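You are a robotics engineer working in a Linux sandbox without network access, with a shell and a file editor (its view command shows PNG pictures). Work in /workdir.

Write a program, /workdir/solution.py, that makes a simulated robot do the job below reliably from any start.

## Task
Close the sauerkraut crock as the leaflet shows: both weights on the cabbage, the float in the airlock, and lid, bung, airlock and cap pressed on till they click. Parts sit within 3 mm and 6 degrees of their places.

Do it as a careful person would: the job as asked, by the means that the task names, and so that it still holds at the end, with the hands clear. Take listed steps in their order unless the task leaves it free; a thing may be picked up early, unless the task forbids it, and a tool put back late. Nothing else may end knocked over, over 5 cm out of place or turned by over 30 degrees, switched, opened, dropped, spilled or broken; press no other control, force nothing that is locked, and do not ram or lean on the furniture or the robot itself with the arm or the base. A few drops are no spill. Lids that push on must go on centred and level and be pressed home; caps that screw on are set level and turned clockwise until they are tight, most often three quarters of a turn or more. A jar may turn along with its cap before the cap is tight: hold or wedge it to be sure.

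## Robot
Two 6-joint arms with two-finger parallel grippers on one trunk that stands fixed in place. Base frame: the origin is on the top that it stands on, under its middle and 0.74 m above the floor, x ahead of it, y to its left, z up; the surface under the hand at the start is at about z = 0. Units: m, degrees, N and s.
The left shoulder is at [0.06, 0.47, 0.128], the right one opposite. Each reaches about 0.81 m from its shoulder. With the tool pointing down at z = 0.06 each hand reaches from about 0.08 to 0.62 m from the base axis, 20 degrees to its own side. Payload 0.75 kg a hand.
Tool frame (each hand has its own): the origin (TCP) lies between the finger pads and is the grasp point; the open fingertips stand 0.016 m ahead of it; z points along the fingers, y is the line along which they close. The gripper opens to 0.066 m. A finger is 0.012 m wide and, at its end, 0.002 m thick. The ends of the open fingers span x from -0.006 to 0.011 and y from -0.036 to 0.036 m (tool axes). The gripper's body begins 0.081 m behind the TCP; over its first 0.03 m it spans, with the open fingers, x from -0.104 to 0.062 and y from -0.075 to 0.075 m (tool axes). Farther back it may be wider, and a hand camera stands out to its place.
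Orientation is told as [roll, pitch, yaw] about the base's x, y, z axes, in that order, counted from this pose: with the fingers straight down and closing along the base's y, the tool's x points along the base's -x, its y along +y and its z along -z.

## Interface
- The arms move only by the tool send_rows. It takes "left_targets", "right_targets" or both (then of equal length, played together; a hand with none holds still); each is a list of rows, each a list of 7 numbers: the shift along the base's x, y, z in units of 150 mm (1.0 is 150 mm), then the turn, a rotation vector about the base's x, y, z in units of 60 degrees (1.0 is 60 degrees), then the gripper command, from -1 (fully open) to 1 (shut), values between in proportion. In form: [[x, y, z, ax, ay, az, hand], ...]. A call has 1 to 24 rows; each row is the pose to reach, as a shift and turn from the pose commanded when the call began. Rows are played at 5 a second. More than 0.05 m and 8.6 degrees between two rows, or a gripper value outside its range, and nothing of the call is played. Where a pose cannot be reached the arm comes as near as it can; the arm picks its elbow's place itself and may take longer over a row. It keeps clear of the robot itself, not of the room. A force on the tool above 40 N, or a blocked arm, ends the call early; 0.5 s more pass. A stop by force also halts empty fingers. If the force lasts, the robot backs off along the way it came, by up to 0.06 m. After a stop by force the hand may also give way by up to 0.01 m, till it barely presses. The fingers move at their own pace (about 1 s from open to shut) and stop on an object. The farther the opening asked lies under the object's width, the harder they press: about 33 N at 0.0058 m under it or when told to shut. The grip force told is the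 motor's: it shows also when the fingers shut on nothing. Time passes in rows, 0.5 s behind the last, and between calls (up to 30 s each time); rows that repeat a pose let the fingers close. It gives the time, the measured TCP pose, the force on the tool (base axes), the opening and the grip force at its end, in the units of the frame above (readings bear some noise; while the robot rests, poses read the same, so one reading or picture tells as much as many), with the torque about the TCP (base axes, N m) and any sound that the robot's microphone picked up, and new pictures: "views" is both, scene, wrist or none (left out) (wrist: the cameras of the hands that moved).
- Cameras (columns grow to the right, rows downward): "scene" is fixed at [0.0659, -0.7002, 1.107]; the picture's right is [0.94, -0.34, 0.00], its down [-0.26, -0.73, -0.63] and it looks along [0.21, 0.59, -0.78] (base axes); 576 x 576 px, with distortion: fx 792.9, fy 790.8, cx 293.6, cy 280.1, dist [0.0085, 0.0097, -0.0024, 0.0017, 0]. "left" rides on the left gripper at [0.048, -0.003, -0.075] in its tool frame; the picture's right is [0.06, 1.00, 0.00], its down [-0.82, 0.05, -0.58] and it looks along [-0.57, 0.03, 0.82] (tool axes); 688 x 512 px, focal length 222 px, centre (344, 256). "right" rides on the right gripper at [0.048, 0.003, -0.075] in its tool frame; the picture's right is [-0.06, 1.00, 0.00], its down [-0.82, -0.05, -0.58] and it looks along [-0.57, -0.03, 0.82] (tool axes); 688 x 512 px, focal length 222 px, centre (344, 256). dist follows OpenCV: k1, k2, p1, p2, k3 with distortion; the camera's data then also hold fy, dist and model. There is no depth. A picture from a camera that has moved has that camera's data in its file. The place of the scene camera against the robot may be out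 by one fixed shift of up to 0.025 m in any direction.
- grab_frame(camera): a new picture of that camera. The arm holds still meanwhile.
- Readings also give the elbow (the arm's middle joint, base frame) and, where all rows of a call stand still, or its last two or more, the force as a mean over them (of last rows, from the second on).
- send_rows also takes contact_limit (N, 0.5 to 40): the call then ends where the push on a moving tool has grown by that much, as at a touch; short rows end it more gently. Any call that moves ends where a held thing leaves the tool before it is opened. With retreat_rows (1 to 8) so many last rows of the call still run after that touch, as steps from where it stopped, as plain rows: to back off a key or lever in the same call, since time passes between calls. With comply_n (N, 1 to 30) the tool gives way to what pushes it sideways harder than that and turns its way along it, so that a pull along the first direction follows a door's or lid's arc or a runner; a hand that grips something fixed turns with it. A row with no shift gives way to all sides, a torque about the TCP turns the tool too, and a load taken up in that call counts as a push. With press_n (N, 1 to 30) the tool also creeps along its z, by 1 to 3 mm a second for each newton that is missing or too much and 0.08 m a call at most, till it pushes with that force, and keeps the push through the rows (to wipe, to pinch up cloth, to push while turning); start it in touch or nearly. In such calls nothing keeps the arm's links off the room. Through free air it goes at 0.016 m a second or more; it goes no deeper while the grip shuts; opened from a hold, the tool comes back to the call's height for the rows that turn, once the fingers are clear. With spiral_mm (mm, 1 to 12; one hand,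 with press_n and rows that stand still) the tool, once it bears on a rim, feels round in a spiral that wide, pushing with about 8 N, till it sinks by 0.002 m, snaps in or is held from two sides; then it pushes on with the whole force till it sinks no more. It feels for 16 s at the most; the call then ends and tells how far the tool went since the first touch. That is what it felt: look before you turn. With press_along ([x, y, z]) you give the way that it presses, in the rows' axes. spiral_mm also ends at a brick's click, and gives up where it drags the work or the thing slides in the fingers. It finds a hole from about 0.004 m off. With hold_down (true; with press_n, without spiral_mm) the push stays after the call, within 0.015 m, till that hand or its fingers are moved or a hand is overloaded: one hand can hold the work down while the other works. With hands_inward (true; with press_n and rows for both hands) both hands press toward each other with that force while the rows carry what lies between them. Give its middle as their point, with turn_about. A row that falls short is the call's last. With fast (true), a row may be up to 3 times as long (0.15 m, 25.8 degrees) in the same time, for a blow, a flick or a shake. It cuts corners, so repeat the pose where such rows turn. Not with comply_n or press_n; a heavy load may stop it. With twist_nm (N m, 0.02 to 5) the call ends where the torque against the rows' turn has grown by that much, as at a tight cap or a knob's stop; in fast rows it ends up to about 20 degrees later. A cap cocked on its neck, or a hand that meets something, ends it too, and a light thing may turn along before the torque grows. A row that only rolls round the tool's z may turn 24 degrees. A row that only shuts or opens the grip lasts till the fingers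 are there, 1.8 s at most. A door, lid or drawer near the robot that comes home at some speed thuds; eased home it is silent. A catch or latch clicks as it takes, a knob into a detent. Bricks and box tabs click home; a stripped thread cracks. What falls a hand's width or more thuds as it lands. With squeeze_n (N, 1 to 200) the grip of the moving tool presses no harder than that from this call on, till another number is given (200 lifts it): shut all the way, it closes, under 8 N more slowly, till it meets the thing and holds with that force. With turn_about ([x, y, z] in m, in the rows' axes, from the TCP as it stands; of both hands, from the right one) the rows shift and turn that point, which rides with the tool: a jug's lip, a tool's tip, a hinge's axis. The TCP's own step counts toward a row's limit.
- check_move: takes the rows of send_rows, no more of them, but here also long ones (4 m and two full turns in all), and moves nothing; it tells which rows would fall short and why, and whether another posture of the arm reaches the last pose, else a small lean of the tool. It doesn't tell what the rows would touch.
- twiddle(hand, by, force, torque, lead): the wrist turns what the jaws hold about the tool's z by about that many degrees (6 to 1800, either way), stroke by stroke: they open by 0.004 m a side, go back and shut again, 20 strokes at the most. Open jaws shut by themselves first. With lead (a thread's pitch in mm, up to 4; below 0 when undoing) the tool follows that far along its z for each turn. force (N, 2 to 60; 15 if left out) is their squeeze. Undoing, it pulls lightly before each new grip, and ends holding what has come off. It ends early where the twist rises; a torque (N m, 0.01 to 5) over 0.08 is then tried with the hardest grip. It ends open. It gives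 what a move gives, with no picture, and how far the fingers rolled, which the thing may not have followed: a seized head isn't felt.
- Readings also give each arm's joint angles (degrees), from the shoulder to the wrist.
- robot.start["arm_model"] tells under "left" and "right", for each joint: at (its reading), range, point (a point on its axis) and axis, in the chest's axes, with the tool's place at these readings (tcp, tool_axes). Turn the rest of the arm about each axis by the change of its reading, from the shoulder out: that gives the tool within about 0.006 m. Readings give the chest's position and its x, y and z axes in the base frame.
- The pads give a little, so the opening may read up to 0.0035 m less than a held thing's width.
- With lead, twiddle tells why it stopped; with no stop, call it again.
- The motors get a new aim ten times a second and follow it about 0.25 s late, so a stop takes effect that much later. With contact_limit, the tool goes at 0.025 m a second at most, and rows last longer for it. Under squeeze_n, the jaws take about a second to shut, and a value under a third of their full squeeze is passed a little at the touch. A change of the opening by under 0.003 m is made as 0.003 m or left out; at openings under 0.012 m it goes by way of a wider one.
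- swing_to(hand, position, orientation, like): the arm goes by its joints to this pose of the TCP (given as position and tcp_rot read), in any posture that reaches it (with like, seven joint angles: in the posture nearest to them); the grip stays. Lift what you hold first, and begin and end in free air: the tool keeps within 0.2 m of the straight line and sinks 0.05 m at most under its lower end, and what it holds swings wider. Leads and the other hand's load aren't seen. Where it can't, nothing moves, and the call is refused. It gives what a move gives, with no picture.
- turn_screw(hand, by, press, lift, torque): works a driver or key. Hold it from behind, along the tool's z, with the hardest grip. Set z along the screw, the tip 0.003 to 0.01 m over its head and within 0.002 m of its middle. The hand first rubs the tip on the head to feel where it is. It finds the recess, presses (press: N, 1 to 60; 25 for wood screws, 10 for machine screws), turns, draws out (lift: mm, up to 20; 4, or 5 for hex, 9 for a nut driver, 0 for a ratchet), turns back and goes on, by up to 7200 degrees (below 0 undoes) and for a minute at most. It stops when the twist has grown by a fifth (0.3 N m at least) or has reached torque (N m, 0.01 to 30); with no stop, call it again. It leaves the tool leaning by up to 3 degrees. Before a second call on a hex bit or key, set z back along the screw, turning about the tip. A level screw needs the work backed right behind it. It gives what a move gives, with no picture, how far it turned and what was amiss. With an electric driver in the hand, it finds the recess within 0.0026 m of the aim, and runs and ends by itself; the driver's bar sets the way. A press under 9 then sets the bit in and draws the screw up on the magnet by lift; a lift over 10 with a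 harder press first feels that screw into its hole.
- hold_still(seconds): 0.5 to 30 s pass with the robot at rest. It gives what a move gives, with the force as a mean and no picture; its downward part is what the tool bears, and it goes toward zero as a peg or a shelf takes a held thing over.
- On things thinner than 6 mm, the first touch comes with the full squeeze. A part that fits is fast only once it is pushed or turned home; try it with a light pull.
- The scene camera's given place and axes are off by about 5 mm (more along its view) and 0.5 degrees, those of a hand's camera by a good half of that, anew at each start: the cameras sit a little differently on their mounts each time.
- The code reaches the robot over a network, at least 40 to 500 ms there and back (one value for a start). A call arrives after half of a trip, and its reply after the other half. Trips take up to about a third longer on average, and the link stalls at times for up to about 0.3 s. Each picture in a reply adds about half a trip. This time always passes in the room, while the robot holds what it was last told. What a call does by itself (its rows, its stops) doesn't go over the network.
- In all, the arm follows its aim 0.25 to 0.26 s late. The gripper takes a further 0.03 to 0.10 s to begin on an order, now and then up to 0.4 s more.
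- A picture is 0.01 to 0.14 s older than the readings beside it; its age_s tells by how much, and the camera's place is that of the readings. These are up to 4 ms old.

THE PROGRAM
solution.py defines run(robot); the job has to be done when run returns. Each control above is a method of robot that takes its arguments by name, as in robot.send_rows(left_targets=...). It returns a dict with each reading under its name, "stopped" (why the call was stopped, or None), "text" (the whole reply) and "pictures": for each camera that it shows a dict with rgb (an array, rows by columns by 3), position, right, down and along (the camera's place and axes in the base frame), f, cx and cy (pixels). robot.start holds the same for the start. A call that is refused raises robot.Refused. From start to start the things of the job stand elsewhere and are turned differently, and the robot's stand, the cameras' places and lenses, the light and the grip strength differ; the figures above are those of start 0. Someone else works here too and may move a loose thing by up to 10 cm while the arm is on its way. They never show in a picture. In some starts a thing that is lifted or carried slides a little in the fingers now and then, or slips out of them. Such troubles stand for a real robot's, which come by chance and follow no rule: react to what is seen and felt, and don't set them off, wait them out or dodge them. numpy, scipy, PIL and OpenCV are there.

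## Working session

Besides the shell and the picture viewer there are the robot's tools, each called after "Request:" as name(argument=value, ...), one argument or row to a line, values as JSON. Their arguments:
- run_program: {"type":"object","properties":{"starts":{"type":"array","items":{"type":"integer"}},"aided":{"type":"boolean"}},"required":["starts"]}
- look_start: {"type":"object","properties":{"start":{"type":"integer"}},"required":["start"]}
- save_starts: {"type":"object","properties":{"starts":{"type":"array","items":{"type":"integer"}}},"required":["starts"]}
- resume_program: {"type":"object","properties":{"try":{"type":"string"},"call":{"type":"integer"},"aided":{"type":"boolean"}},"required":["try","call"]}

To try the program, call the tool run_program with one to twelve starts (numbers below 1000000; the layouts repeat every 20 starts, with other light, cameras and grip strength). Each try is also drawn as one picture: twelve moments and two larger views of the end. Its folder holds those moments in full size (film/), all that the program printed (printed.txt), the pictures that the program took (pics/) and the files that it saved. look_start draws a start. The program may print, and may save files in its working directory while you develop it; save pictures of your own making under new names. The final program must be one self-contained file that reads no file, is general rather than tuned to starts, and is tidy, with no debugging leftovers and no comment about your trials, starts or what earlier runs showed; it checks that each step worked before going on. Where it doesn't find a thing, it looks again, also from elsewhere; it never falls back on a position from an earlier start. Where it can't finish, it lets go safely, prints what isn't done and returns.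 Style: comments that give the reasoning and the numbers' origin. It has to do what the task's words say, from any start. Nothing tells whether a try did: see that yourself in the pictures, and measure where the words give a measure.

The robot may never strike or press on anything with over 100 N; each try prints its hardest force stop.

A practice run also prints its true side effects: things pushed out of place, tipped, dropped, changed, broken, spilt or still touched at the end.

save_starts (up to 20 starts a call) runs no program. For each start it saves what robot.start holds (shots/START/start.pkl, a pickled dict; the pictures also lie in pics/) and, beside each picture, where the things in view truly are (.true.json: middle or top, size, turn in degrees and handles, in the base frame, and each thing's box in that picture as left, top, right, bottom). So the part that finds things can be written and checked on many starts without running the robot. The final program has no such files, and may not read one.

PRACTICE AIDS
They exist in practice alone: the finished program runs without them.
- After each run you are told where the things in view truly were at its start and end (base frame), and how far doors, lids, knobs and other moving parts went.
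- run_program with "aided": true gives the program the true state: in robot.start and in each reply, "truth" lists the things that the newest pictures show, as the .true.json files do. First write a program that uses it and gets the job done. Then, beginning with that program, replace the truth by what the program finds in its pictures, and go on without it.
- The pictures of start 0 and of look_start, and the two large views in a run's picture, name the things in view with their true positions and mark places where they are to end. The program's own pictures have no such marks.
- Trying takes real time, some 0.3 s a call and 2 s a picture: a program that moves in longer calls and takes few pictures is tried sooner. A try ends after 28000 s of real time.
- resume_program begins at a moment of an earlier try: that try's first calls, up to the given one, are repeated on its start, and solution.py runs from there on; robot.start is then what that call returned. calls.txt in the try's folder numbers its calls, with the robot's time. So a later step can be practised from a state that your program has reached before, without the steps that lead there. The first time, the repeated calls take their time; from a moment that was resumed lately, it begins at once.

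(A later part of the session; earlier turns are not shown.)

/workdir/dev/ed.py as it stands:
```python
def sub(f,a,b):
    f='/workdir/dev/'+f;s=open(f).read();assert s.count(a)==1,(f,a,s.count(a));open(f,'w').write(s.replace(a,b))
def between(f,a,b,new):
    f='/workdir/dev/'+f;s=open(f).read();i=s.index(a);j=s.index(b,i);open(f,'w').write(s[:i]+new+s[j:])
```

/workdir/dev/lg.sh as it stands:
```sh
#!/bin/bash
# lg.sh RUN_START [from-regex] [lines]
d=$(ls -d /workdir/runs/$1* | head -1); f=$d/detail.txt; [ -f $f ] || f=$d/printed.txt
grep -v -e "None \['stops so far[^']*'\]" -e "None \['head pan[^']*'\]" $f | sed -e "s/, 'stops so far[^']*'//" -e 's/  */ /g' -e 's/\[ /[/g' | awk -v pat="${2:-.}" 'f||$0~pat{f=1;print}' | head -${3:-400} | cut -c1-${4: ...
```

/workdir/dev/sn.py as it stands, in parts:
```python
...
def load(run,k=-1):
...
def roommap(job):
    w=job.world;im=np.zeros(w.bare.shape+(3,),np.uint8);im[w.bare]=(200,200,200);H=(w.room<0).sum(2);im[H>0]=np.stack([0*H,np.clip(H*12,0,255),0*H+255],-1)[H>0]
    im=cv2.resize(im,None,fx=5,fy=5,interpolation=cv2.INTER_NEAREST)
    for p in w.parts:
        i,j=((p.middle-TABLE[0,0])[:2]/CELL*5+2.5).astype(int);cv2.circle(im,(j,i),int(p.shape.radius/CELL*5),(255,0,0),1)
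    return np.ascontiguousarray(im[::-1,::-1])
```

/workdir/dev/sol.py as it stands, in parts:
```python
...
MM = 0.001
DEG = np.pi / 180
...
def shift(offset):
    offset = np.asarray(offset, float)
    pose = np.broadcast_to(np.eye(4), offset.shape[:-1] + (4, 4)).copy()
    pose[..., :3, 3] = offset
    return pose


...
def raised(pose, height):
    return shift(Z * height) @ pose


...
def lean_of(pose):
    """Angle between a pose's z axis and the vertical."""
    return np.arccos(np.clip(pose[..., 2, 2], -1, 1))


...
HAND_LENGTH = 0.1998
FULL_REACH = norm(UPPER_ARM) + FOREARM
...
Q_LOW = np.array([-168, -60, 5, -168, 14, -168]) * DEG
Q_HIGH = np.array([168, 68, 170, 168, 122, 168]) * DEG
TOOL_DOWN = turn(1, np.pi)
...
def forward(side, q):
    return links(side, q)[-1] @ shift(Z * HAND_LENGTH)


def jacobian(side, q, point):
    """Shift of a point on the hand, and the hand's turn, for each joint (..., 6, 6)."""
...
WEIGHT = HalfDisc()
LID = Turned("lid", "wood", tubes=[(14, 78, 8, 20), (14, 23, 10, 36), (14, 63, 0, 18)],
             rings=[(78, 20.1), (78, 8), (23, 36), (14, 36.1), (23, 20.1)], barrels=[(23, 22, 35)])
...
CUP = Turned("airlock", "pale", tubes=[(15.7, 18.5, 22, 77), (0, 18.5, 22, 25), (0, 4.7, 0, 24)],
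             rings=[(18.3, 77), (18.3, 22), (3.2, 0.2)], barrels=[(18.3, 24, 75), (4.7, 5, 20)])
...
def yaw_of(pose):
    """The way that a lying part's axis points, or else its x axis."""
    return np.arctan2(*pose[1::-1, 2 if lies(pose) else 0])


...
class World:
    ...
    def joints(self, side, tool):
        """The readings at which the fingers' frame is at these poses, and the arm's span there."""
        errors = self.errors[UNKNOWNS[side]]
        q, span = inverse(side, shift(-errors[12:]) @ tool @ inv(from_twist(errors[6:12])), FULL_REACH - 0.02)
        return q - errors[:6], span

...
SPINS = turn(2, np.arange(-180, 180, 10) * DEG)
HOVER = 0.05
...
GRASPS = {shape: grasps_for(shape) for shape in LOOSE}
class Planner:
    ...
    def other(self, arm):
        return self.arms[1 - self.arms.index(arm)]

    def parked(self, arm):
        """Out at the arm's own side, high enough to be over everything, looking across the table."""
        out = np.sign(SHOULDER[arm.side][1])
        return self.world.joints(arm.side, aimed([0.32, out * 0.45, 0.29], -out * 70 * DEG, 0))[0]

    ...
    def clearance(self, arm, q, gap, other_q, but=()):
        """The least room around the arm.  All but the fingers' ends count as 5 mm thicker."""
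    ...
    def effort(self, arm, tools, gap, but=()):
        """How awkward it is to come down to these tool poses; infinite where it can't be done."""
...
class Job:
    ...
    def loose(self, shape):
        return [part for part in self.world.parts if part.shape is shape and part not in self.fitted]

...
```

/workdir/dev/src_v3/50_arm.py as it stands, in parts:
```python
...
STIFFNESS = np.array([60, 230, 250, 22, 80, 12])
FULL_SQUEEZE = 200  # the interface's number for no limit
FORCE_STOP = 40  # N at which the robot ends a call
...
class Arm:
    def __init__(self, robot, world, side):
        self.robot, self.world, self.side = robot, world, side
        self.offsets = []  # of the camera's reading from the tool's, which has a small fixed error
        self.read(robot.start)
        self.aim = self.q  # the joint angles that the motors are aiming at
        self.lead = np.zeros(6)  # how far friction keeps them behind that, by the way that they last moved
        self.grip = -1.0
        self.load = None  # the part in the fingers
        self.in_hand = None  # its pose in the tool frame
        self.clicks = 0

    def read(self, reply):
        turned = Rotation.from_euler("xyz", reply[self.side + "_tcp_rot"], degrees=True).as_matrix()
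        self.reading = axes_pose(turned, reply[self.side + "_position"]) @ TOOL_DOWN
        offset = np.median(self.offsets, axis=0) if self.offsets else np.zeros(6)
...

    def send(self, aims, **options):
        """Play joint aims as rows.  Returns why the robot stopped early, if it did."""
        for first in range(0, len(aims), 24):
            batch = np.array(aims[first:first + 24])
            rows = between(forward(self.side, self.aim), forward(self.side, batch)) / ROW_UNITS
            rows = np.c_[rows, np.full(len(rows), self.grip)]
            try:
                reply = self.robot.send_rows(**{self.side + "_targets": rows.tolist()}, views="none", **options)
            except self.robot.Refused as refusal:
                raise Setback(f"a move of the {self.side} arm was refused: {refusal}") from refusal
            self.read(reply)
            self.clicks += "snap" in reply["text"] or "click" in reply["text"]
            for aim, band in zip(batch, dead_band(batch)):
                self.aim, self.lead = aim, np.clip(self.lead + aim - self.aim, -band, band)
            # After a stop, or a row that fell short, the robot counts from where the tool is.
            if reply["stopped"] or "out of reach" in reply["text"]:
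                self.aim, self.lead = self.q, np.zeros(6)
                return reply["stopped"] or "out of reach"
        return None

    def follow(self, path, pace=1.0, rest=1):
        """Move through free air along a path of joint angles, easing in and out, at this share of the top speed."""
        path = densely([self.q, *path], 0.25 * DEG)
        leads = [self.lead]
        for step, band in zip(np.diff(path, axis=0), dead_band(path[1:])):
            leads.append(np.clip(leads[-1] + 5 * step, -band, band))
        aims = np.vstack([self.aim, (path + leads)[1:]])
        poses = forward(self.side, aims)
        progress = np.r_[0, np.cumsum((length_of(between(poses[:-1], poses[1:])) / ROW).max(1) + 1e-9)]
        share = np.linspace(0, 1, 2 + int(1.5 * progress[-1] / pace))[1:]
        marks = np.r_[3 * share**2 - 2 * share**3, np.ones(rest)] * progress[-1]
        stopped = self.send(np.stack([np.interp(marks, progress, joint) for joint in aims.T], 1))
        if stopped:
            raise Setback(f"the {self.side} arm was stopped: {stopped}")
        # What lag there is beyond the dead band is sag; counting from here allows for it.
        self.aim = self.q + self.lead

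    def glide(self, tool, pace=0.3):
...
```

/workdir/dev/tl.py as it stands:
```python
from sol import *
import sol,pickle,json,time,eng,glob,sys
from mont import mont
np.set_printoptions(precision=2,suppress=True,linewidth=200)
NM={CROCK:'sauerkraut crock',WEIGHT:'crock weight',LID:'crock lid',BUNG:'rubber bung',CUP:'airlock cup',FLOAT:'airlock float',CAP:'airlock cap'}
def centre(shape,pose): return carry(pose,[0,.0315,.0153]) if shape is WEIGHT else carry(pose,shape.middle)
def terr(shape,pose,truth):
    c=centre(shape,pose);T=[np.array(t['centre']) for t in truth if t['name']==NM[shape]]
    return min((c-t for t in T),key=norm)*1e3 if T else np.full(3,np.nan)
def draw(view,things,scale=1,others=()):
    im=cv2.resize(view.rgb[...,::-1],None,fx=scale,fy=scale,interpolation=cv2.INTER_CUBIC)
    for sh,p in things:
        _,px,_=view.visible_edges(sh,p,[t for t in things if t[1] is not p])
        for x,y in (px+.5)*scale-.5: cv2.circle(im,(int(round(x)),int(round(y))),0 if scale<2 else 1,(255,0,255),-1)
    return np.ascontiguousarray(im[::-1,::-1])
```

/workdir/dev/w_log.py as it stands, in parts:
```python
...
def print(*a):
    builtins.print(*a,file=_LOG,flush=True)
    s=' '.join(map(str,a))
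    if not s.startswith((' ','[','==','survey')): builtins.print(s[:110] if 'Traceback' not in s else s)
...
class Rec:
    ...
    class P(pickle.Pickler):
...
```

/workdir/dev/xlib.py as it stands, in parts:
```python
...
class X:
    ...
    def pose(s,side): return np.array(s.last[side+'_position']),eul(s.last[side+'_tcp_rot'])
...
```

```bash
cd /workdir/dev; cp -r src src_v4; cat > e1.py <<'E'
from ed import *
sub('src/50_arm.py','''FULL_SQUEEZE = 200''','''# How far each joint sags for each metre of lever at the hand's middle: by the arm's own
# weight, and with a weight or the lid in the fingers.  At long reach that comes to 2 or 3 cm.
SAG, LOADED_SAG = np.array([[0, 2.6, 1.5, 7, 3, 0], [0, 3.2, 2.1, 12, 6, 0]]) * DEG
FULL_SQUEEZE = 200''')
sub('src/50_arm.py','''        self.aim = self.q  # the joint angles that the motors are aiming at
        self.lead = np.zeros(6)  # how far friction keeps them behind that, by the way that they last moved
        self.grip = -1.0
        self.load = None  # the part in the fingers
        self.in_hand = None  # its pose in the tool frame
        self.clicks = 0
''','''        self.load = None  # the part in the fingers
        self.in_hand = None  # its pose in the tool frame
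        self.aim = self.q + self.sag(self.q)  # the joint angles that the motors are aiming at
        self.lead = np.zeros(6)  # how far friction keeps them behind that, by the way that they last moved
        self.grip = -1.0
        self.clicks = 0
''')
sub('src/50_arm.py','''    def send(self, aims, **options):''','''    def sag(self, q):
        middle = (forward(self.side, q) @ shift(-Z * HAND_LENGTH / 2))[..., :3, 3]
        heavy = self.load and self.load.shape in (WEIGHT, LID)
        return jacobian(self.side, q, middle)[..., 2, :] * (LOADED_SAG if heavy else SAG)

    def send(self, aims, **options):''')
sub('src/50_arm.py','''(path + leads)[1:]])''','''(path + leads + self.sag(path))[1:]])''')
sub('src/50_arm.py','''        # What lag there is beyond the dead band is sag; counting from here allows for it.
        self.aim = self.q + self.lead
''','''        # Counting from where the arm has got to keeps the errors of these estimates from adding up.
        self.aim = self.q + self.lead + self.sag(self.q)
''')
E
python3 e1.py; ./build.sh; cat > t1.py <<'E'
from sn import *
job=load('024_start237',-1);P=job.planner
for p in job.world.parts: print(p.shape.name,p.middle,yaw_of(p.pose)/DEG)
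part=[p for p in job.loose(WEIGHT) if p.middle[2]>.09][0]
P.shunned=[]
for gap in(36,30,26,22):
  tools=part.pose@GRASPS[WEIGHT]
  for arm in job.arms:
    q,span=job.world.joints(arm.side,np.stack([tools,raised(tools,HOVER)]))
    spare=np.minimum(q-Q_LOW,Q_HIGH-q).min((0,-1));st=FULL_REACH-span.max(0)
    room=P.clearance(arm,q,gap*MM,P.parked(P.other(arm)),[part]).min(0)
    print(gap,arm.side,'spare',np.round(spare/DEG),'\n stretch',np.round(st*1e3),'\n room',np.round(room*1e3,1),'\n eff',P.effort(arm,tools,gap*MM,[part]))
E
python3 t1.py
```

```text
lid [ 0.21 -0.22  0.02] -0.001743223390317721
weight [0.23 0.46 0.01] 107.92043840990137
cap [ 0.46 -0.19  0.01] 0.0003196007522064132
bung [0.33 0.37 0.01] -0.0006674464976856252
float [0.28 0.19 0.02] -0.008656876670189129
airlock [ 0.25 -0.03  0.02] -49.14327830042929
crock [ 0.5  -0.03  0.07] 0.0003947286201984679
weight [ 0.48 -0.04  0.11] 122.09937555406376
36 left spare [  8.   1.  -2.  -3.  -3.  -4.  -4.  -4.  -4.  -9. -16. -16.  -8.  -0.   8.  16.  21.  22.  22.  22.  29.  12.] 
 stretch [  79.   46.   11.  -25.  -61.  -96. -129. -160. -188. -212. -231. -235. -216. -193. -166. -136. -103.  -69.  -33.    3.   39.   72.] 
 room [-10.3  -5.6  -3.7 -15.3  -7.9  -0.8  15.5   6.1  12.   28.   36.1  -8.3 -27.3 -16.8   7.6  10.7  -3.2 -15.7  -9.9   1.   -1.3  -2.7] 
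 eff [inf inf inf inf inf inf inf inf inf inf inf inf inf inf inf inf inf inf inf inf inf inf]
36 right spare [ 9. 12. 15. 17. 20. 22. 22. 22. 20. 19. 16. 16. 18. 20. 22. 22. 22. 20. 17. 14. 11.  9.] 
 stretch [-75. -71. -66. -60. -52. -44. -36. -28. -20. -11.  -4.  -5. -13. -21. -29. -38. -45. -54. -61. -67. -73. -77.] 
 room [-13.1 -10.9  -8.3  -2.5  -0.8   0.9  -4.7 -10.6 -15.3 -15.9 -12.8 -10.8 -12.   -8.9  -4.    2.6   0.4  -1.7  -8.5 -14.4 -16.5 -18.7] 
 eff [inf inf inf inf inf inf inf inf inf inf inf inf inf inf inf inf inf inf inf inf inf inf]
30 left spare [  8.   1.  -2.  -3.  -3.  -4.  -4.  -4.  -4.  -9. -16. -16.  -8.  -0.   8.  16.  21.  22.  22.  22.  29.  12.] 
 stretch [  79.   46.   11.  -25.  -61.  -96. -129. -160. -188. -212. -231. -235. -216. -193. -166. -136. -103.  -69.  -33.    3.   39.   72.] 
 room [-10.3  -3.   -1.2 -15.3  -7.5  -0.6  15.6   6.1  12.   28.   36.1  -8.3 -27.3 -16.8   7.6  11.   -2.9 -16.1 -11.7   3.4   1.3  -1.9] 
 eff [ inf  inf  inf  inf  inf  inf  inf  inf  inf  inf  inf  inf  inf  inf  inf  inf  inf  inf  inf  inf 3.27  inf]
30 right spare [ 9. 12. 15. 17. 20. 22. 22. 22. 20. 19. 16. 16. 18. 20. 22. 22. 22. 20. 17. 14. 11.  9.] 
 stretch [-75. -71. -66. -60. -52. -44. -36. -28. -20. -11.  -4.  -5. -13. -21. -29. -38. -45. -54. -61. -67. -73. -77.] 
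 room [-14.6 -11.9  -8.9  -5.4  -0.9  -0.8  -7.7 -13.3 -15.3 -14.8 -10.3  -7.9 -12.  -11.2  -6.5  -0.4   0.4  -3.8 -11.4 -15.9 -17.3 -19.6] 
 eff [inf inf inf inf inf inf inf inf inf inf inf inf inf inf inf inf inf inf inf inf inf inf]
26 left spare [  8.   1.  -2.  -3.  -3.  -4.  -4.  -4.  -4.  -9. -16. -16.  -8.  -0.   8.  16.  21.  22.  22.  22.  29.  12.] 
 stretch [  79.   46.   11.  -25.  -61.  -96. -129. -160. -188. -212. -231. -235. -216. -193. -166. -136. -103.  -69.  -33.    3.   39.   72.] 
 room [-10.3  -3.    0.5 -15.3  -8.6  -0.5  15.8   6.1  12.   28.   36.1  -8.3 -27.3 -16.8   7.6  11.1  -2.7 -16.5 -11.7   5.1   3.   -1.8] 
 eff [ inf  inf  inf  inf  inf  inf  inf  inf  inf  inf  inf  inf  inf  inf  inf  inf  inf  inf  inf  inf 2.49  inf]
26 right spare [ 9. 12. 15. 17. 20. 22. 22. 22. 20. 19. 16. 16. 18. 20. 22. 22. 22. 20. 17. 14. 11.  9.] 
 stretch [-75. -71. -66. -60. -52. -44. -36. -28. -20. -11.  -4.  -5. -13. -21. -29. -38. -45. -54. -61. -67. -73. -77.] 
 room [-15.4 -12.4 -10.2  -7.2  -0.9  -2.8  -9.7 -15.2 -15.3 -12.8 -10.3  -7.3 -10.7 -11.2  -7.5  -2.4   0.4  -5.8 -13.3 -15.9 -19.3 -18.3] 
 eff [inf inf inf inf inf inf inf inf inf inf inf inf inf inf inf inf inf inf inf inf inf inf]
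22 left spare [  8.   1.  -2.  -3.  -3.  -4.  -4.  -4.  -4.  -9. -16. -16.  -8.  -0.   8.  16.  21.  22.  22.  22.  29.  12.] 
 stretch [  79.   46.   11.  -25.  -61.  -96. -129. -160. -188. -212. -231. -235. -216. -193. -166. -136. -103.  -69.  -33.    3.   39.   72.] 
 room [-10.3  -3.    2.3 -14.9  -9.8  -0.3  15.9   6.1  12.   28.   36.1  -8.3 -27.3 -16.8   7.6  11.4  -2.4 -16.9 -11.7   6.8   4.8  -1.8] 
 eff [ inf  inf  inf  inf  inf  inf  inf  inf  inf  inf  inf  inf  inf  inf  inf  inf  inf  inf  inf  inf 1.99  inf]
22 right spare [ 9. 12. 15. 17. 20. 22. 22. 22. 20. 19. 16. 16. 18. 20. 22. 22. 22. 20. 17. 14. 11.  9.] 
 stretch [-75. -71. -66. -60. -52. -44. -36. -28. -20. -11.  -4.  -5. -13. -21. -29. -38. -45. -54. -61. -67. -73. -77.] 
 room [-13.4 -14.3 -11.1  -7.9  -1.   -4.8 -11.7 -15.8 -15.3 -10.9 -10.3  -7.3  -8.8 -11.2  -9.5  -4.4   0.   -7.7 -14.8 -17.8 -19.8 -17.8] 
 eff [inf inf inf inf inf inf inf inf inf inf inf inf inf inf inf inf inf inf inf inf inf inf]
```

```bash
cd /workdir/dev; ./lg.sh 024_start248 "== take lid" 120 230 | grep -v "^ press" | tail -75
```

```text
[210] t438 look l gap 34.0 | crock err[-3.4 2.3 -0.5] tilt 0.4/0 sup 0.99 | held bung err[-0.8 3. -0.8] tilt 0.1/1 sup 0.78 slid [-0.1 -0. 0. ]mm [-0. 0.1 -0. ]deg
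 lower -0.3 from [2. -2.5 30.2] via [-1.1 -0.3 22. ] [-0.3 0. 14.8] [0. 1.5 4.1] [0.1 1.5 1.9] [0.5 -0.2 1.7] [-0.2 -0.2 -0.3] ang [-0.6 -0.4 0. ] F[4.3 -3.5 1.5]
[217] t446 look l gap 35.3 | crock err[-3.4 2.4 -0.5] tilt 0.4/0 sup 0.88 | held bung err[-1.9 3.3 0.4] tilt 0.7/1 sup 0.78 slid [-0.5 0.7 0.9]mm [-0. 0. -0.]deg
 lower -0.1 from [-0.9 0.6 18.9] via [-1.3 -0.8 13.5] [-0.1 -0.9 8.8] [0.4 0.2 1.2] [-0.1 -0.3 -0.1] ang [0.1 0.2 -0.1] F[0.3 0.7 1.7]
 lower 1.4 from [-0.1 -0.3 2.4] via [0.6 -0.5 1.6] [0.6 -0.5 1.6] [0.8 -0.6 1.4] ang [-0.2 -0.5 -0. ] F[0.7 0.6 10.8]
 [228] send_rows: None ['heard: snap']
[233] t470 look l gap 65.7 | crock err[-3.5 2.3 -0.3] tilt 0.3/0 sup 0.96
== take airlock right 8.9 lean 45 at [649. -89. 17.] to [288. -50. 18.]
[238] t488 look r gap 60.1 | airlock err[-0.3 4.6 -1.5] tilt 90.3/90 sup 0.85
[240] t490 look r gap 60.1 | airlock err[-0.3 4.6 -1.2] tilt 90.3/90 sup 0.86
 lower 0.6 from [3.6 -2.6 29.9] via [-0.7 2.2 23.6] [-0.8 1.1 15.6] [-0.7 -0.9 4. ] [-0. -0.5 2.6] [0.2 -0.4 0.6] ang [-0.6 -0.1 -0.3] F[-1.4 -0.1 2.5]
[249] t503 look r gap 36.3 | held airlock err[-0.8 4.4 1.6] tilt 90.0/90 sup 0.82 slid [-0. -0.1 -0. ]mm [-0.3 -0.1 -0. ]deg
== aside airlock
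[252] t514 look r gap 36.3 | held airlock err[0.6 2.2 1.1] tilt 86.8/87 sup 0.86 slid [-0.1 0. 0.1]mm [0.2 0.2 0. ]deg
 lower 1.0 from [-0.4 -1.8 42.6] via [0. -1.1 31.4] [-0.3 -0.1 22.6] [-0.7 -0.2 16. ] [0.3 -0.3 6.7] [0.1 -1.3 1. ] ang [-0.4 0.3 0.1] F[-2. -2. 2.8]
[261] t527 look r gap 66.0 | airlock err[-0.3 2.2 -0.3] tilt 90.0/90 sup 0.97
== take airlock left 3.7 lean 38 at [250. -53. 19.] to [381. 291. 153.]
[267] t544 look l gap 59.7 | airlock err[-0.6 2. 0.1] tilt 89.9/90 sup 0.98
[269] t546 look l gap 59.7 | airlock err[-0.8 1.7 0.5] tilt 89.9/90 sup 0.96
 lower 0.5 from [0.8 1.3 28.9] via [1.2 0.7 20. ] [1.3 1.2 8.3] [1. 0.1 2.9] [1. 0.5 1.9] [0.2 0.8 0.5] ang [-0.2 1.1 0.3] F[0.1 0.1 1.7]
[278] t559 look l gap 36.0 | held airlock err[0.4 2. 2.6] tilt 90.4/91 sup 0.90 slid [0.1 -0.1 0. ]mm [0. -0.1 0. ]deg
== insert airlock at 153.2 q [-30. -27. 134. -2. 19. 3.] lean 54
[281] t570 look l gap 36.0 | crock err[-3.1 2.4 -0.4] tilt 0.4/0 sup 0.94 | held airlock err[-1.4 3.1 -0.2] tilt 1.9/2 sup 0.94 slid [0.1 0. 0.1]mm [0.2 -0.2 0. ]deg
 lower -0.9 from [-4. -1.5 34.2] via [0.1 0.7 26.7] [-0.1 0.9 18.8] [-1.3 -0.1 8.6] [-0.7 -0. 1.8] [-0.7 0.1 1.1] [0.2 0.8 -0.9] ang [-0.1 -1. 0.5] F[5.2 -1.3 1.6]
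[288] t578 look l gap 36.0 | crock err[-3.2 2.5 -0.4] tilt 0.5/0 sup 0.91 | held airlock err[-1.9 3.5 -0.3] tilt 1.2/2 sup 0.98 slid [0.1 0. 0. ]mm [0.1 -0.2 0. ]deg
 lower 0.2 from [0.4 0.8 18.1] via [1.1 0.2 14.7] [-0.2 -0.8 8.1] [-0.2 0.3 1.9] [-0.2 0.1 0.2] ang [0.2 -0.1 0.3] F[-0.5 -0.6 2.5]
 lower 1.4 from [-0.2 0.1 10.2] via [-0.3 -0.4 3.4] [-0.2 -0.1 1.9] [-0.2 0.4 1.2] [0.4 0. 1.1] [0.9 -0. 1.4] ang [-0. -0.1 0.1] F[-1.7 1.2 7. ]
 [304] send_rows: None ['heard: snap']
[309] t610 look l gap 66.0 | crock err[-3.7 2.6 -0.3] tilt 0.4/0 sup 0.96
== take float left 3.3 lean 15 at [182. 330. 18.] to [381. 291. 206.]
[313] t623 look l gap 50.2 | float err[-4.1 1.1 -0.1] tilt 0.2/0 sup 0.97
[315] t625 look l gap 50.2 | float err[-4.1 1.1 -0.2] tilt 0.2/0 sup 0.97
 lower 0.1 from [0.4 1.3 30.1] via [0.1 1.4 20.9] [-0.7 0.6 12.6] [0.3 0.1 3.4] [-0.4 0.5 1.5] [-0.1 -0.1 0.1] ang [-0. -0.1 -0.1] F[0.5 0.1 2. ]
[324] t638 look l gap 22.4 | held float err[-3. 1.7 -0.3] tilt 1.3/1 sup 1.00 slid [0.2 -0. 0.2]mm [-0.1 -0.1 0. ]deg
== insert float at 208.2 q [-30. -8. 96. 0. 76. 1.] lean 16
[328] t652 look l gap 22.4 | crock err[-3.4 2.4 -0.4] tilt 0.4/0 sup 0.96 | held float err[-0.6 3.4 -1.4] tilt 2.2/1 sup 0.97 slid [0.1 -0.1 0. ]mm [-0.1 -0. -0. ]deg
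 lower -0.0 from [1.3 -0. 21.6] via [-0.4 0.2 13. ] [0.1 1. 3.4] [0.6 1. 0.7] [0.1 1.2 1.3] [-0.8 -0.7 0.1] [-0.9 -0.7 -0. ] [-0.6 -0.3 -0. ] ang [-0.4 0.1 -0.2] F[3.6 -3. 2.4]
[336] t661 look l gap 22.4 | crock err[-3.3 2.4 -0.5] tilt 0.4/0 sup 0.98 | held float err[-0.8 3.7 -1.1] tilt 0.4/2 sup 0.97 slid [0. 0.1 0.1]mm [0.1 0. 0. ]deg
 lower -0.4 from [-0.5 -0.3 18.9] via [-0. 0.7 12.4] [0.1 0.6 5.5] [-0.7 -0.7 1.7] [-0.2 -0.8 1.3] [-0.4 -0.8 -0.4] ang [-0.5 0.4 0. ] F[4. -2.9 3.3]
 lower -0.1 from [-0.4 -0.8 9.6] via [1. 2.4 1.3] [0.1 0.9 1.7] [0. -0.6 1.1] [-0.2 -0.7 -0.1] ang [-0.5 0.4 0.1] F[4.2 -1.6 2.5]
[349] t680 look l gap 66.0 | float err[-1.5 2.9 -0. ] tilt 0.4/0 sup 0.82
 sits float True [-1.2 0.3 0. ]mm [0.5 -0.2 150. ]deg
== take cap right 10.8 lean 30 at [483. -247. 7.] to [180. 90. 0.]
[353] t693 look r gap 66.0 | cap err[0.9 3. -0.6] tilt 0.0/0 sup 0.99
[355] t694 look r gap 66.0 | cap err[1. 3. -0.6] tilt 0.1/0 sup 0.99
 lower 0.4 from [0.3 -0.6 29.8] via [0.5 -0.6 20.6] [-0.9 -0.1 11.9] [-0.9 -0.2 3.8] [-0.5 -0.3 0.4] ang [-0.2 0.5 0.1] F[-1.4 1.5 4.8]
[363] t706 look r gap 42.6 | held cap err[2.1 3.8 0. ] tilt 0.3/0 sup 0.83 slid [0.1 -0.2 0.1]mm [-0. 0. -0.]deg
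== aside cap
Setback: there is no place to lay the cap down
[366] t709 look r gap 42.6 | held cap err[2. 3.8 0.4] tilt 0.4/0 sup 0.79 slid [-0. -0. 0.1]mm [-0. 0.1 0. ]deg
== aside cap
Setback: there is no place to lay the cap down
[369] t713 look r gap 42.6 | held cap err[1.6 4.6 0.9] tilt 0.4/0 sup 0.83 slid [-0.1 -0. 0.1]mm [-0. 0. -0.]deg
== aside cap
Setback: there is no place to lay the cap down
[372] t717 look r gap 42.6 | held cap err[1.5 4.1 0.8] tilt 0.6/0 sup 0.82 slid [-0.1 -0. 0.3]mm [0. -0.1 0. ]deg
== aside cap
Setback: there is no place to lay the cap down
[375] t721 look r gap 42.6 | held cap err[1.7 4.9 0.4] tilt 0.6/0 sup 0.83 slid [-0.1 -0. 0. ]mm [0. -0.1 -0. ]deg
== aside cap
Setback: there is no place to lay the cap down
[378] t724 look r gap 42.6 | held cap err[2. 5. 0.8] tilt 1.1/1 sup 0.82 slid [0. 0.1 -0.3]mm [-0. 0.1 0. ]deg
== aside cap
Setback: there is no place to lay the cap down
== aside cap
Setback: there is no place to lay the cap down
== aside cap
Setback: there is no place to lay the cap down
== aside cap
Setback: there is no place to lay the cap down
 glide miss [-14.6 -7.4 -21.2]mm [0.1 0.2 -0.1]deg F[-0.7 -0.3 -4.4]
== aside cap
Setback: there is no place to lay the cap down
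Not done: cap.
Not done: getting both hands empty and clear.
```

```bash
cd /workdir/dev; ./lg.sh 024_start278 "== take" 42 250
```

```text
== take weight left 0.8 lean 10 at [185. 157. 7.] to [407. 116. 99.]
[35] t104 look l gap 36.0 | weight err[-6.7 0.5 -1.2] tilt 0.3/0 sup 0.91
[37] t106 look l gap 36.0 | weight err[-6.6 0.5 -1.2] tilt 0.2/0 sup 0.93
 lower 0.2 from [1.7 0.6 30. ] via [0.4 -0. 21.6] [0.4 0.2 17.5] [-1.2 0.1 8.6] [-0.5 0. 2.6] [-0.6 -0.3 0.2] ang [0.2 -0. -0.3] F[0.8 -0.5 6.3]
[46] t117 look l gap 13.5 | held weight err[-6.6 -0.2 -0.9] tilt 0.1/0 sup 0.95 slid [0.1 -0. 0. ]mm [-0. 0. 0.]deg
== insert weight at 98.6 q [-49. 24. 75. 3. 70. -19.] lean 10
[48] t122 look l gap 13.5 | crock err[-7.2 -0.7 0.1] tilt 0.2/0 sup 0.87 | held weight err[-6.9 -0.7 -1.3] tilt 0.5/1 sup 0.98 slid [0. -0. -0.]mm [-0. 0. 0.]deg
 lower -0.8 from [0.6 -5.5 22.8] via [-1.2 -2.2 16.3] [0.2 0.9 8.3] [0.7 0.4 4.6] [-1.5 0.7 -1.4] [-0.1 0.9 -0.8] ang [0.1 0.3 0.4] F[1.8 -4. -3.4]
[54] t128 look l gap 13.5 | crock err[-7.2 -0.7 0.1] tilt 0.2/0 sup 0.92 | held weight err[-7. -0.3 -1. ] tilt 0.3/1 sup 0.95 slid [0. -0. -0.]mm [-0. 0. -0.1]deg
 lower 0.6 from [-0.1 1.1 18.1] via [1.4 -1.1 15.2] [0.7 -0. 7. ] [0. 0.4 0.6] ang [-0.3 0. 0.1] F[8.3 -9.6 -0.3]
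 lower 5.8 from [1. 2.1 25.7] via [-1.6 -2.1 21.7] [-1.4 -0.6 14. ] [-0.5 0.3 7.5] [0.3 -0.6 6.1] [0.4 -0.9 5.9] [0.5 -1. 5.8] ang [-0.5 -0.9 -0.1] F[2.9 -3.3 13.6]
Setback: the weight doesn't go all the way in
[66] t143 look l gap 13.5 | held weight err[-7.4 -0.3 -0.9] tilt 0.5/0 sup 0.95 slid [0.5 0. -7. ]mm [-0.3 -0.7 -0.2]deg
== insert weight at 98.6 q [-49. 24. 75. 3. 70. -19.] lean 11
[68] t145 look l gap 13.5 | crock err[-7.2 -0.7 0.1] tilt 0.2/0 sup 0.91 | held weight err[-7.3 -1. -0.9] tilt 0.7/0 sup 0.98 slid [-0. -0. -0.]mm [-0. 0. 0.1]deg
 lower 0.7 from [-0.1 -2.7 31.2] via [-0.2 -0. 25.5] [-0.5 0.7 15.5] [0.3 -0.1 7.6] [0.3 0.3 2. ] [0.4 -0. 0.7] ang [-0. 0.1 -0.2] F[6.6 -7.8 -0.5]
[74] t152 look l gap 13.5 | crock err[-7.2 -0.7 0.1] tilt 0.2/0 sup 0.93 | held weight err[-6.9 -0.4 -1.4] tilt 0.1/1 sup 0.93 slid [0. -0. 0.]mm [-0. 0. 0.1]deg
 lower 0.2 from [0.2 -0.1 19.7] via [-0.3 0.7 12.3] [0.1 -0.1 7. ] [0.2 0.1 2.8] [-1.1 0.1 -2.6] [-1.9 1.2 -2.6] [-0.1 0.2 0.2] ang [-0.6 -0.2 0.3] F[2.7 -4.8 -2.8]
 lower -0.9 from [0.9 1.9 25.3] via [-0.6 -1.8 21.5] [-0.3 -0.4 15.2] [-0.6 -0.4 7.9] [-0.4 -0.3 3.1] [0.5 0.2 1.6] [0.4 0.3 -0.9] ang [0.4 -0.4 0.2] F[2.6 -2.3 4.3]
[90] t173 look l gap 66.0 | weight err[-6.3 -0.7 -0.6] tilt 0.0/0 sup 0.9
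 sits weight True [0.4 0.5 -0.7]mm [0.1 0. 150.6]deg
== take weight left 2.3 lean 10 at [373. 311. 8.] to [407. 116. 99.]
[94] t183 look l gap 36.0 | weight err[-5.1 0.1 -0.6] tilt 0.2/0 sup 0.87
[96] t185 look l gap 36.0 | weight err[-5.2 0. -0.7] tilt 0.2/0 sup 0.97
 lower 0.8 from [-1.5 -1.5 30.5] via [1.2 1.2 24.5] [-0.5 -0.3 19.6] [-1.5 -0.4 11.3] [0.2 0.6 2.6] [0.4 0.5 0.8] ang [0.3 -0.1 -0.3] F[1.3 -0.2 3.7]
[105] t196 look l gap 13.5 | held weight err[-6.4 0. -0.6] tilt 0.1/0 sup 1.00 slid [0. -0.1 -0. ]mm [-0. 0. 0.1]deg
== insert weight at 98.8 q [-43. 20. 82. 2. 67. 167.] lean 10
[108] t202 look l gap 13.5 | crock err[-7.1 -0.7 0.3] tilt 0.2/0 sup 0.9 | held weight err[-7.6 -0.1 -0.9] tilt 1.9/2 sup 0.91 slid [-0. -0.1 0.1]mm [-0. 0. 0.1]deg
 lower -0.2 from [2.9 -0. 22.5] via [0.8 -0.2 17.9] [-1.6 0.1 9.5] [-0.7 -0.8 3.6] [-0.5 -0.2 -0.2] ang [0.4 0.5 -0.1] F[9.3 -7.1 0.4]
[113] t208 look l gap 13.5 | crock err[-7.1 -0.7 0.3] tilt 0.2/0 sup 0.86 | held weight err[-7.4 -0.3 -0.1] tilt 0.7/0 sup 0.98 slid [-0. 0. -0.]mm [0. 0. 0.1]deg
 lower 0.1 from [-0.7 -0.1 18.6] via [-0.9 1. 12.2] [-0.1 -0.4 5.3] [-0.3 -0.2 2.5] [0.2 1. 0.1] [-0.2 0.6 0.1] ang [-0. -0.4 0.1] F[6.9 -4.8 -1.2]
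 lower -0.7 from [-1.3 -1.1 25.1] via [1. 0.6 19.5] [0.8 0.7 12.2] [0.6 0.4 5.3] [-1.1 -0.1 1.6] [-0.4 -1.1 -0.7] [-0.4 -1. -0.7] [-0.4 -1. -0.7] ang [-0.2 0.5 -0.1] F[1.7 -2.8 3.3]
[129] t229 look l gap 66.0 | weight err[-6.5 -0.1 -0.4] tilt 0.0/0 sup 0.93
 sits weight True [0.2 -1. -0.7]mm [-0. -0. -29.5]deg
== take lid left 2.0 lean 40 at [354. -130. 19.] to [407. 116. 128.]
[133] t241 look l gap 66.0 | lid err[-7.6 -0.2 0.8] tilt 0.2/0 sup 0.93
 glide miss [1.6 -2.1 17.2]mm [-1.3 -0.6 0.3]deg F[6.1 -12.4 -1. ]
[135] t244 look l gap 66.0 | lid err[-7.6 -0.2 0.8] tilt 0.2/0 sup 0.94
 lower 0.3 from [1.7 -2.2 47.4] via [0.3 0.4 38.2] [-0.2 1.5 26.3] [0.5 -0.5 21.5] [0. 0.6 12.8] [-0.1 0.8 3.7] [-0. 0.8 0.3] ang [0.2 0.1 0. ] F[0.9 0.3 2.9]
[145] t256 look l gap 45.0 | held lid err[-8.5 0.1 1.3] tilt 0.4/1 sup 0.94 slid [0. 0. 0.]mm [0. 0. 0.]deg
== insert lid at 128.0 q [-44. 4. 106. -8. 29. 13.] lean 40
[147] t260 look l gap 44.7 | crock err[-7.1 -0.5 0.5] tilt 0.2/0 sup 0.95 | held lid err[-7.7 0.2 1. ] tilt 1.0/1 sup 0.92 slid [-0. -0. -0.2]mm [-0.2 -0.1 -0. ]deg
```

```bash
cd /workdir/dev; ./lg.sh 024_start211 "survey" 14 200; ./lg.sh 024_start211 "== take airlock" 30 200; cat > t2.py <<'E'
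from sn import *
job=load('024_start211',-1);P=job.planner
for p in job.world.parts: print(p.shape.name,p.middle,yaw_of(p.pose)/DEG)
part=job.loose(CUP)[0];P.shunned=[]
tools=(part.pose@SPINS[:,None]@GRASPS[CUP]).reshape(-1,4,4)
arm=job.arms[1]
q,span=job.world.joints(arm.side,np.stack([tools,raised(tools,HOVER)]))
spare=np.minimum(q-Q_LOW,Q_HIGH-q).min((0,-1));st=FULL_REACH-span.max(0);ask=tools[:,2,1];lean=lean_of(tools@TOOL_DOWN)
ok=(st>0)&(spare>-5*DEG)&(abs(ask)<.6)&(lean<100*DEG)
for gap in(60,50,46):
  room=P.clearance(arm,q[:,ok],gap*MM,P.parked(P.other(arm)),[part]).min(0)
  print(gap)
  for i,r in sorted(zip(np.flatnonzero(ok),room),key=lambda x:-x[1])[:14]: print('  spare',round(spare[i]/DEG),'stretch',round(st[i]*1e3),'askew',round(ask[i],2),'lean',round(lean[i]/DEG),'room',round(r*1e3,1),np.round(q[0,i]/DEG))
cv2.imwrite('/workdir/tmp/m.png',roommap(job))
E
python3 t2.py; ls /workdir/runs/024_start211*/ /workdir/runs/024_start211*/film
```

```text
survey cpu 15 82.1
 crock [310. -19. 68.] 12 err[-0.1 -1.5 0.1] tilt 0.0/0
 lid [286. -239. 19.] 11 err[-0.2 -1.4 0.8] tilt 0.0/0
 weight [403. 181. 7.] 10 err[0.6 -1.9 -0.9] tilt 0.1/0
 weight [264. 315. 8.] 11 err[0.2 -1. -0.6] tilt 0.2/0
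 cap [424. -187. 7.] 10 err[0. -1.9 -0.5] tilt 0.0/0
 bung [402. 483. 13.] 5 err[0.5 -0.1 -0.1] tilt 0.0/0
 float [546. 95. 18.] 6 err[0.4 -1.3 -0.3] tilt 0.3/0
 airlock [681. -160. 18.] 8 err[0.1 -1.5 -1.2] tilt 90.2/90
 left dq [1.46, 0.04, -0.04, -4.45, 0.2, 1.57] sd [0.16, 0.07, 0.12, 0.02, 0.1, 0.4] mount [0.7 0.5 -0.8]mm [0.1 -0.2 0. ]deg base [1.1 2.6 1.7] 1.0
 right dq [-0.15, -0.03, -0.05, 0.53, -0.1, -1.37] sd [0.16, 0.07, 0.12, 0.02, 0.1, 0.4] mount [-0. 0.7 -0.2]mm [-0.2 0. -0. ]deg base [-0.9 -2.6 0.8] 1.0
== take weight left 1.3 lean 10 at [403. 181. 7.] to [310. -19. 99.]
[35] t102 look l gap 36.0 | weight err[0.6 -1.9 -1. ] tilt 0.2/0 sup 0.96
[37] t104 look l gap 36.0 | weight err[0.6 -2. -1. ] tilt 0.2/0 sup 0.96
cap [ 0.42 -0.19  0.01] -0.0002691218706322566
float [0.55 0.09 0.02] -0.022573950269758416
airlock [ 0.68 -0.16  0.02] -112.79524844147049
crock [ 0.31 -0.02  0.09] -0.06623942701202801
60
  spare 11 stretch 7 askew -0.17 lean 31 room 3.3 [ 22.  57.  41.  17.  55. -53.]
  spare 11 stretch 12 askew -0.34 lean 30 room 1.5 [ 26.  57.  41.   0.  52. -44.]
  spare 12 stretch 15 askew 0.34 lean 30 room 1.4 [ 25.  56.  43.   1.  52. 135.]
  spare 16 stretch 30 askew -0.34 lean 36 room 1.2 [ 24.  52.  52.  10.  41. -53.]
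  spare 16 stretch 32 askew 0.34 lean 36 room 1.1 [ 23.  52.  53.  11.  41. 125.]
  spare 18 stretch 47 askew 0.34 lean 42 room 0.9 [ 21.  50.  60.  26.  34. 111.]
  spare 18 stretch 45 askew -0.34 lean 42 room 0.6 [ 22.  50.  59.  25.  34. -67.]
  spare 16 stretch 58 askew -0.34 lean 48 room -0.6 [ 20.  49.  64.  45.  30. -87.]
  spare 16 stretch 59 askew 0.34 lean 48 room -1.5 [19. 50. 64. 46. 30. 91.]
  spare 16 stretch 67 askew -0.34 lean 55 room -2.3 [  18.   50.   67.   66.   30. -108.]
  spare 10 stretch 9 askew 0.17 lean 31 room -2.3 [ 21.  58.  41.  18.  55. 126.]
  spare 11 stretch 15 askew -0.5 lean 33 room -3.0 [ 30.  57.  43. -18.  51. -32.]
  spare 16 stretch 34 askew -0.5 lean 37 room -3.3 [ 28.  52.  54. -12.  39. -37.]
  spare 13 stretch 18 askew 0.5 lean 33 room -3.3 [ 30.  55.  45. -17.  50. 147.]
50
  spare 11 stretch 7 askew -0.17 lean 31 room 3.3 [ 22.  57.  41.  17.  55. -53.]
  spare 11 stretch 12 askew -0.34 lean 30 room 3.2 [ 26.  57.  41.   0.  52. -44.]
  spare 12 stretch 15 askew 0.34 lean 30 room 3.1 [ 25.  56.  43.   1.  52. 135.]
  spare 16 stretch 30 askew -0.34 lean 36 room 2.9 [ 24.  52.  52.  10.  41. -53.]
  spare 16 stretch 32 askew 0.34 lean 36 room 2.8 [ 23.  52.  53.  11.  41. 125.]
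  spare 18 stretch 47 askew 0.34 lean 42 room 2.6 [ 21.  50.  60.  26.  34. 111.]
  spare 18 stretch 45 askew -0.34 lean 42 room 2.3 [ 22.  50.  59.  25.  34. -67.]
  spare 16 stretch 58 askew -0.34 lean 48 room 1.1 [ 20.  49.  64.  45.  30. -87.]
  spare 11 stretch 15 askew -0.5 lean 33 room -0.4 [ 30.  57.  43. -18.  51. -32.]
  spare 16 stretch 34 askew -0.5 lean 37 room -0.7 [ 28.  52.  54. -12.  39. -37.]
  spare 13 stretch 18 askew 0.5 lean 33 room -0.9 [ 30.  55.  45. -17.  50. 147.]
  spare 17 stretch 37 askew 0.5 lean 37 room -1.1 [ 28.  51.  56. -11.  38. 142.]
  spare 14 stretch 54 askew 0.5 lean 41 room -1.4 [ 26.  48.  63.   1.  28. 130.]
  spare 16 stretch 59 askew 0.34 lean 48 room -1.5 [19. 50. 64. 46. 30. 91.]
46
  spare 11 stretch 12 askew -0.34 lean 30 room 3.9 [ 26.  57.  41.   0.  52. -44.]
  spare 12 stretch 15 askew 0.34 lean 30 room 3.7 [ 25.  56.  43.   1.  52. 135.]
  spare 16 stretch 30 askew -0.34 lean 36 room 3.6 [ 24.  52.  52.  10.  41. -53.]
  spare 16 stretch 32 askew 0.34 lean 36 room 3.5 [ 23.  52.  53.  11.  41. 125.]
  spare 11 stretch 7 askew -0.17 lean 31 room 3.3 [ 22.  57.  41.  17.  55. -53.]
  spare 18 stretch 47 askew 0.34 lean 42 room 3.3 [ 21.  50.  60.  26.  34. 111.]
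  spare 18 stretch 45 askew -0.34 lean 42 room 3.0 [ 22.  50.  59.  25.  34. -67.]
  spare 16 stretch 58 askew -0.34 lean 48 room 1.8 [ 20.  49.  64.  45.  30. -87.]
  spare 11 stretch 15 askew -0.5 lean 33 room 0.6 [ 30.  57.  43. -18.  51. -32.]
  spare 16 stretch 34 askew -0.5 lean 37 room 0.3 [ 28.  52.  54. -12.  39. -37.]
  spare 13 stretch 18 askew 0.5 lean 33 room 0.1 [ 30.  55.  45. -17.  50. 147.]
  spare 17 stretch 37 askew 0.5 lean 37 room -0.1 [ 28.  51.  56. -11.  38. 142.]
  spare 14 stretch 54 askew 0.5 lean 41 room -0.4 [ 26.  48.  63.   1.  28. 130.]
  spare 7 stretch 67 askew 0.5 lean 47 room -0.5 [ 23.  47.  68.  23.  21. 108.]
/workdir/runs/024_start211/:
calls.txt
detail.txt
film
film.png
log.pkl
pics
printed.txt
snaps.pkl
solution.py
states.pkl

/workdir/runs/024_start211/film:
00_0s.png
01_25s.png
02_50s.png
03_69s.png
04_98s.png
05_127s.png
06_150s.png
07_189s.png
08_223s.png
09_265s.png
10_335s.png
11_378s.png
```

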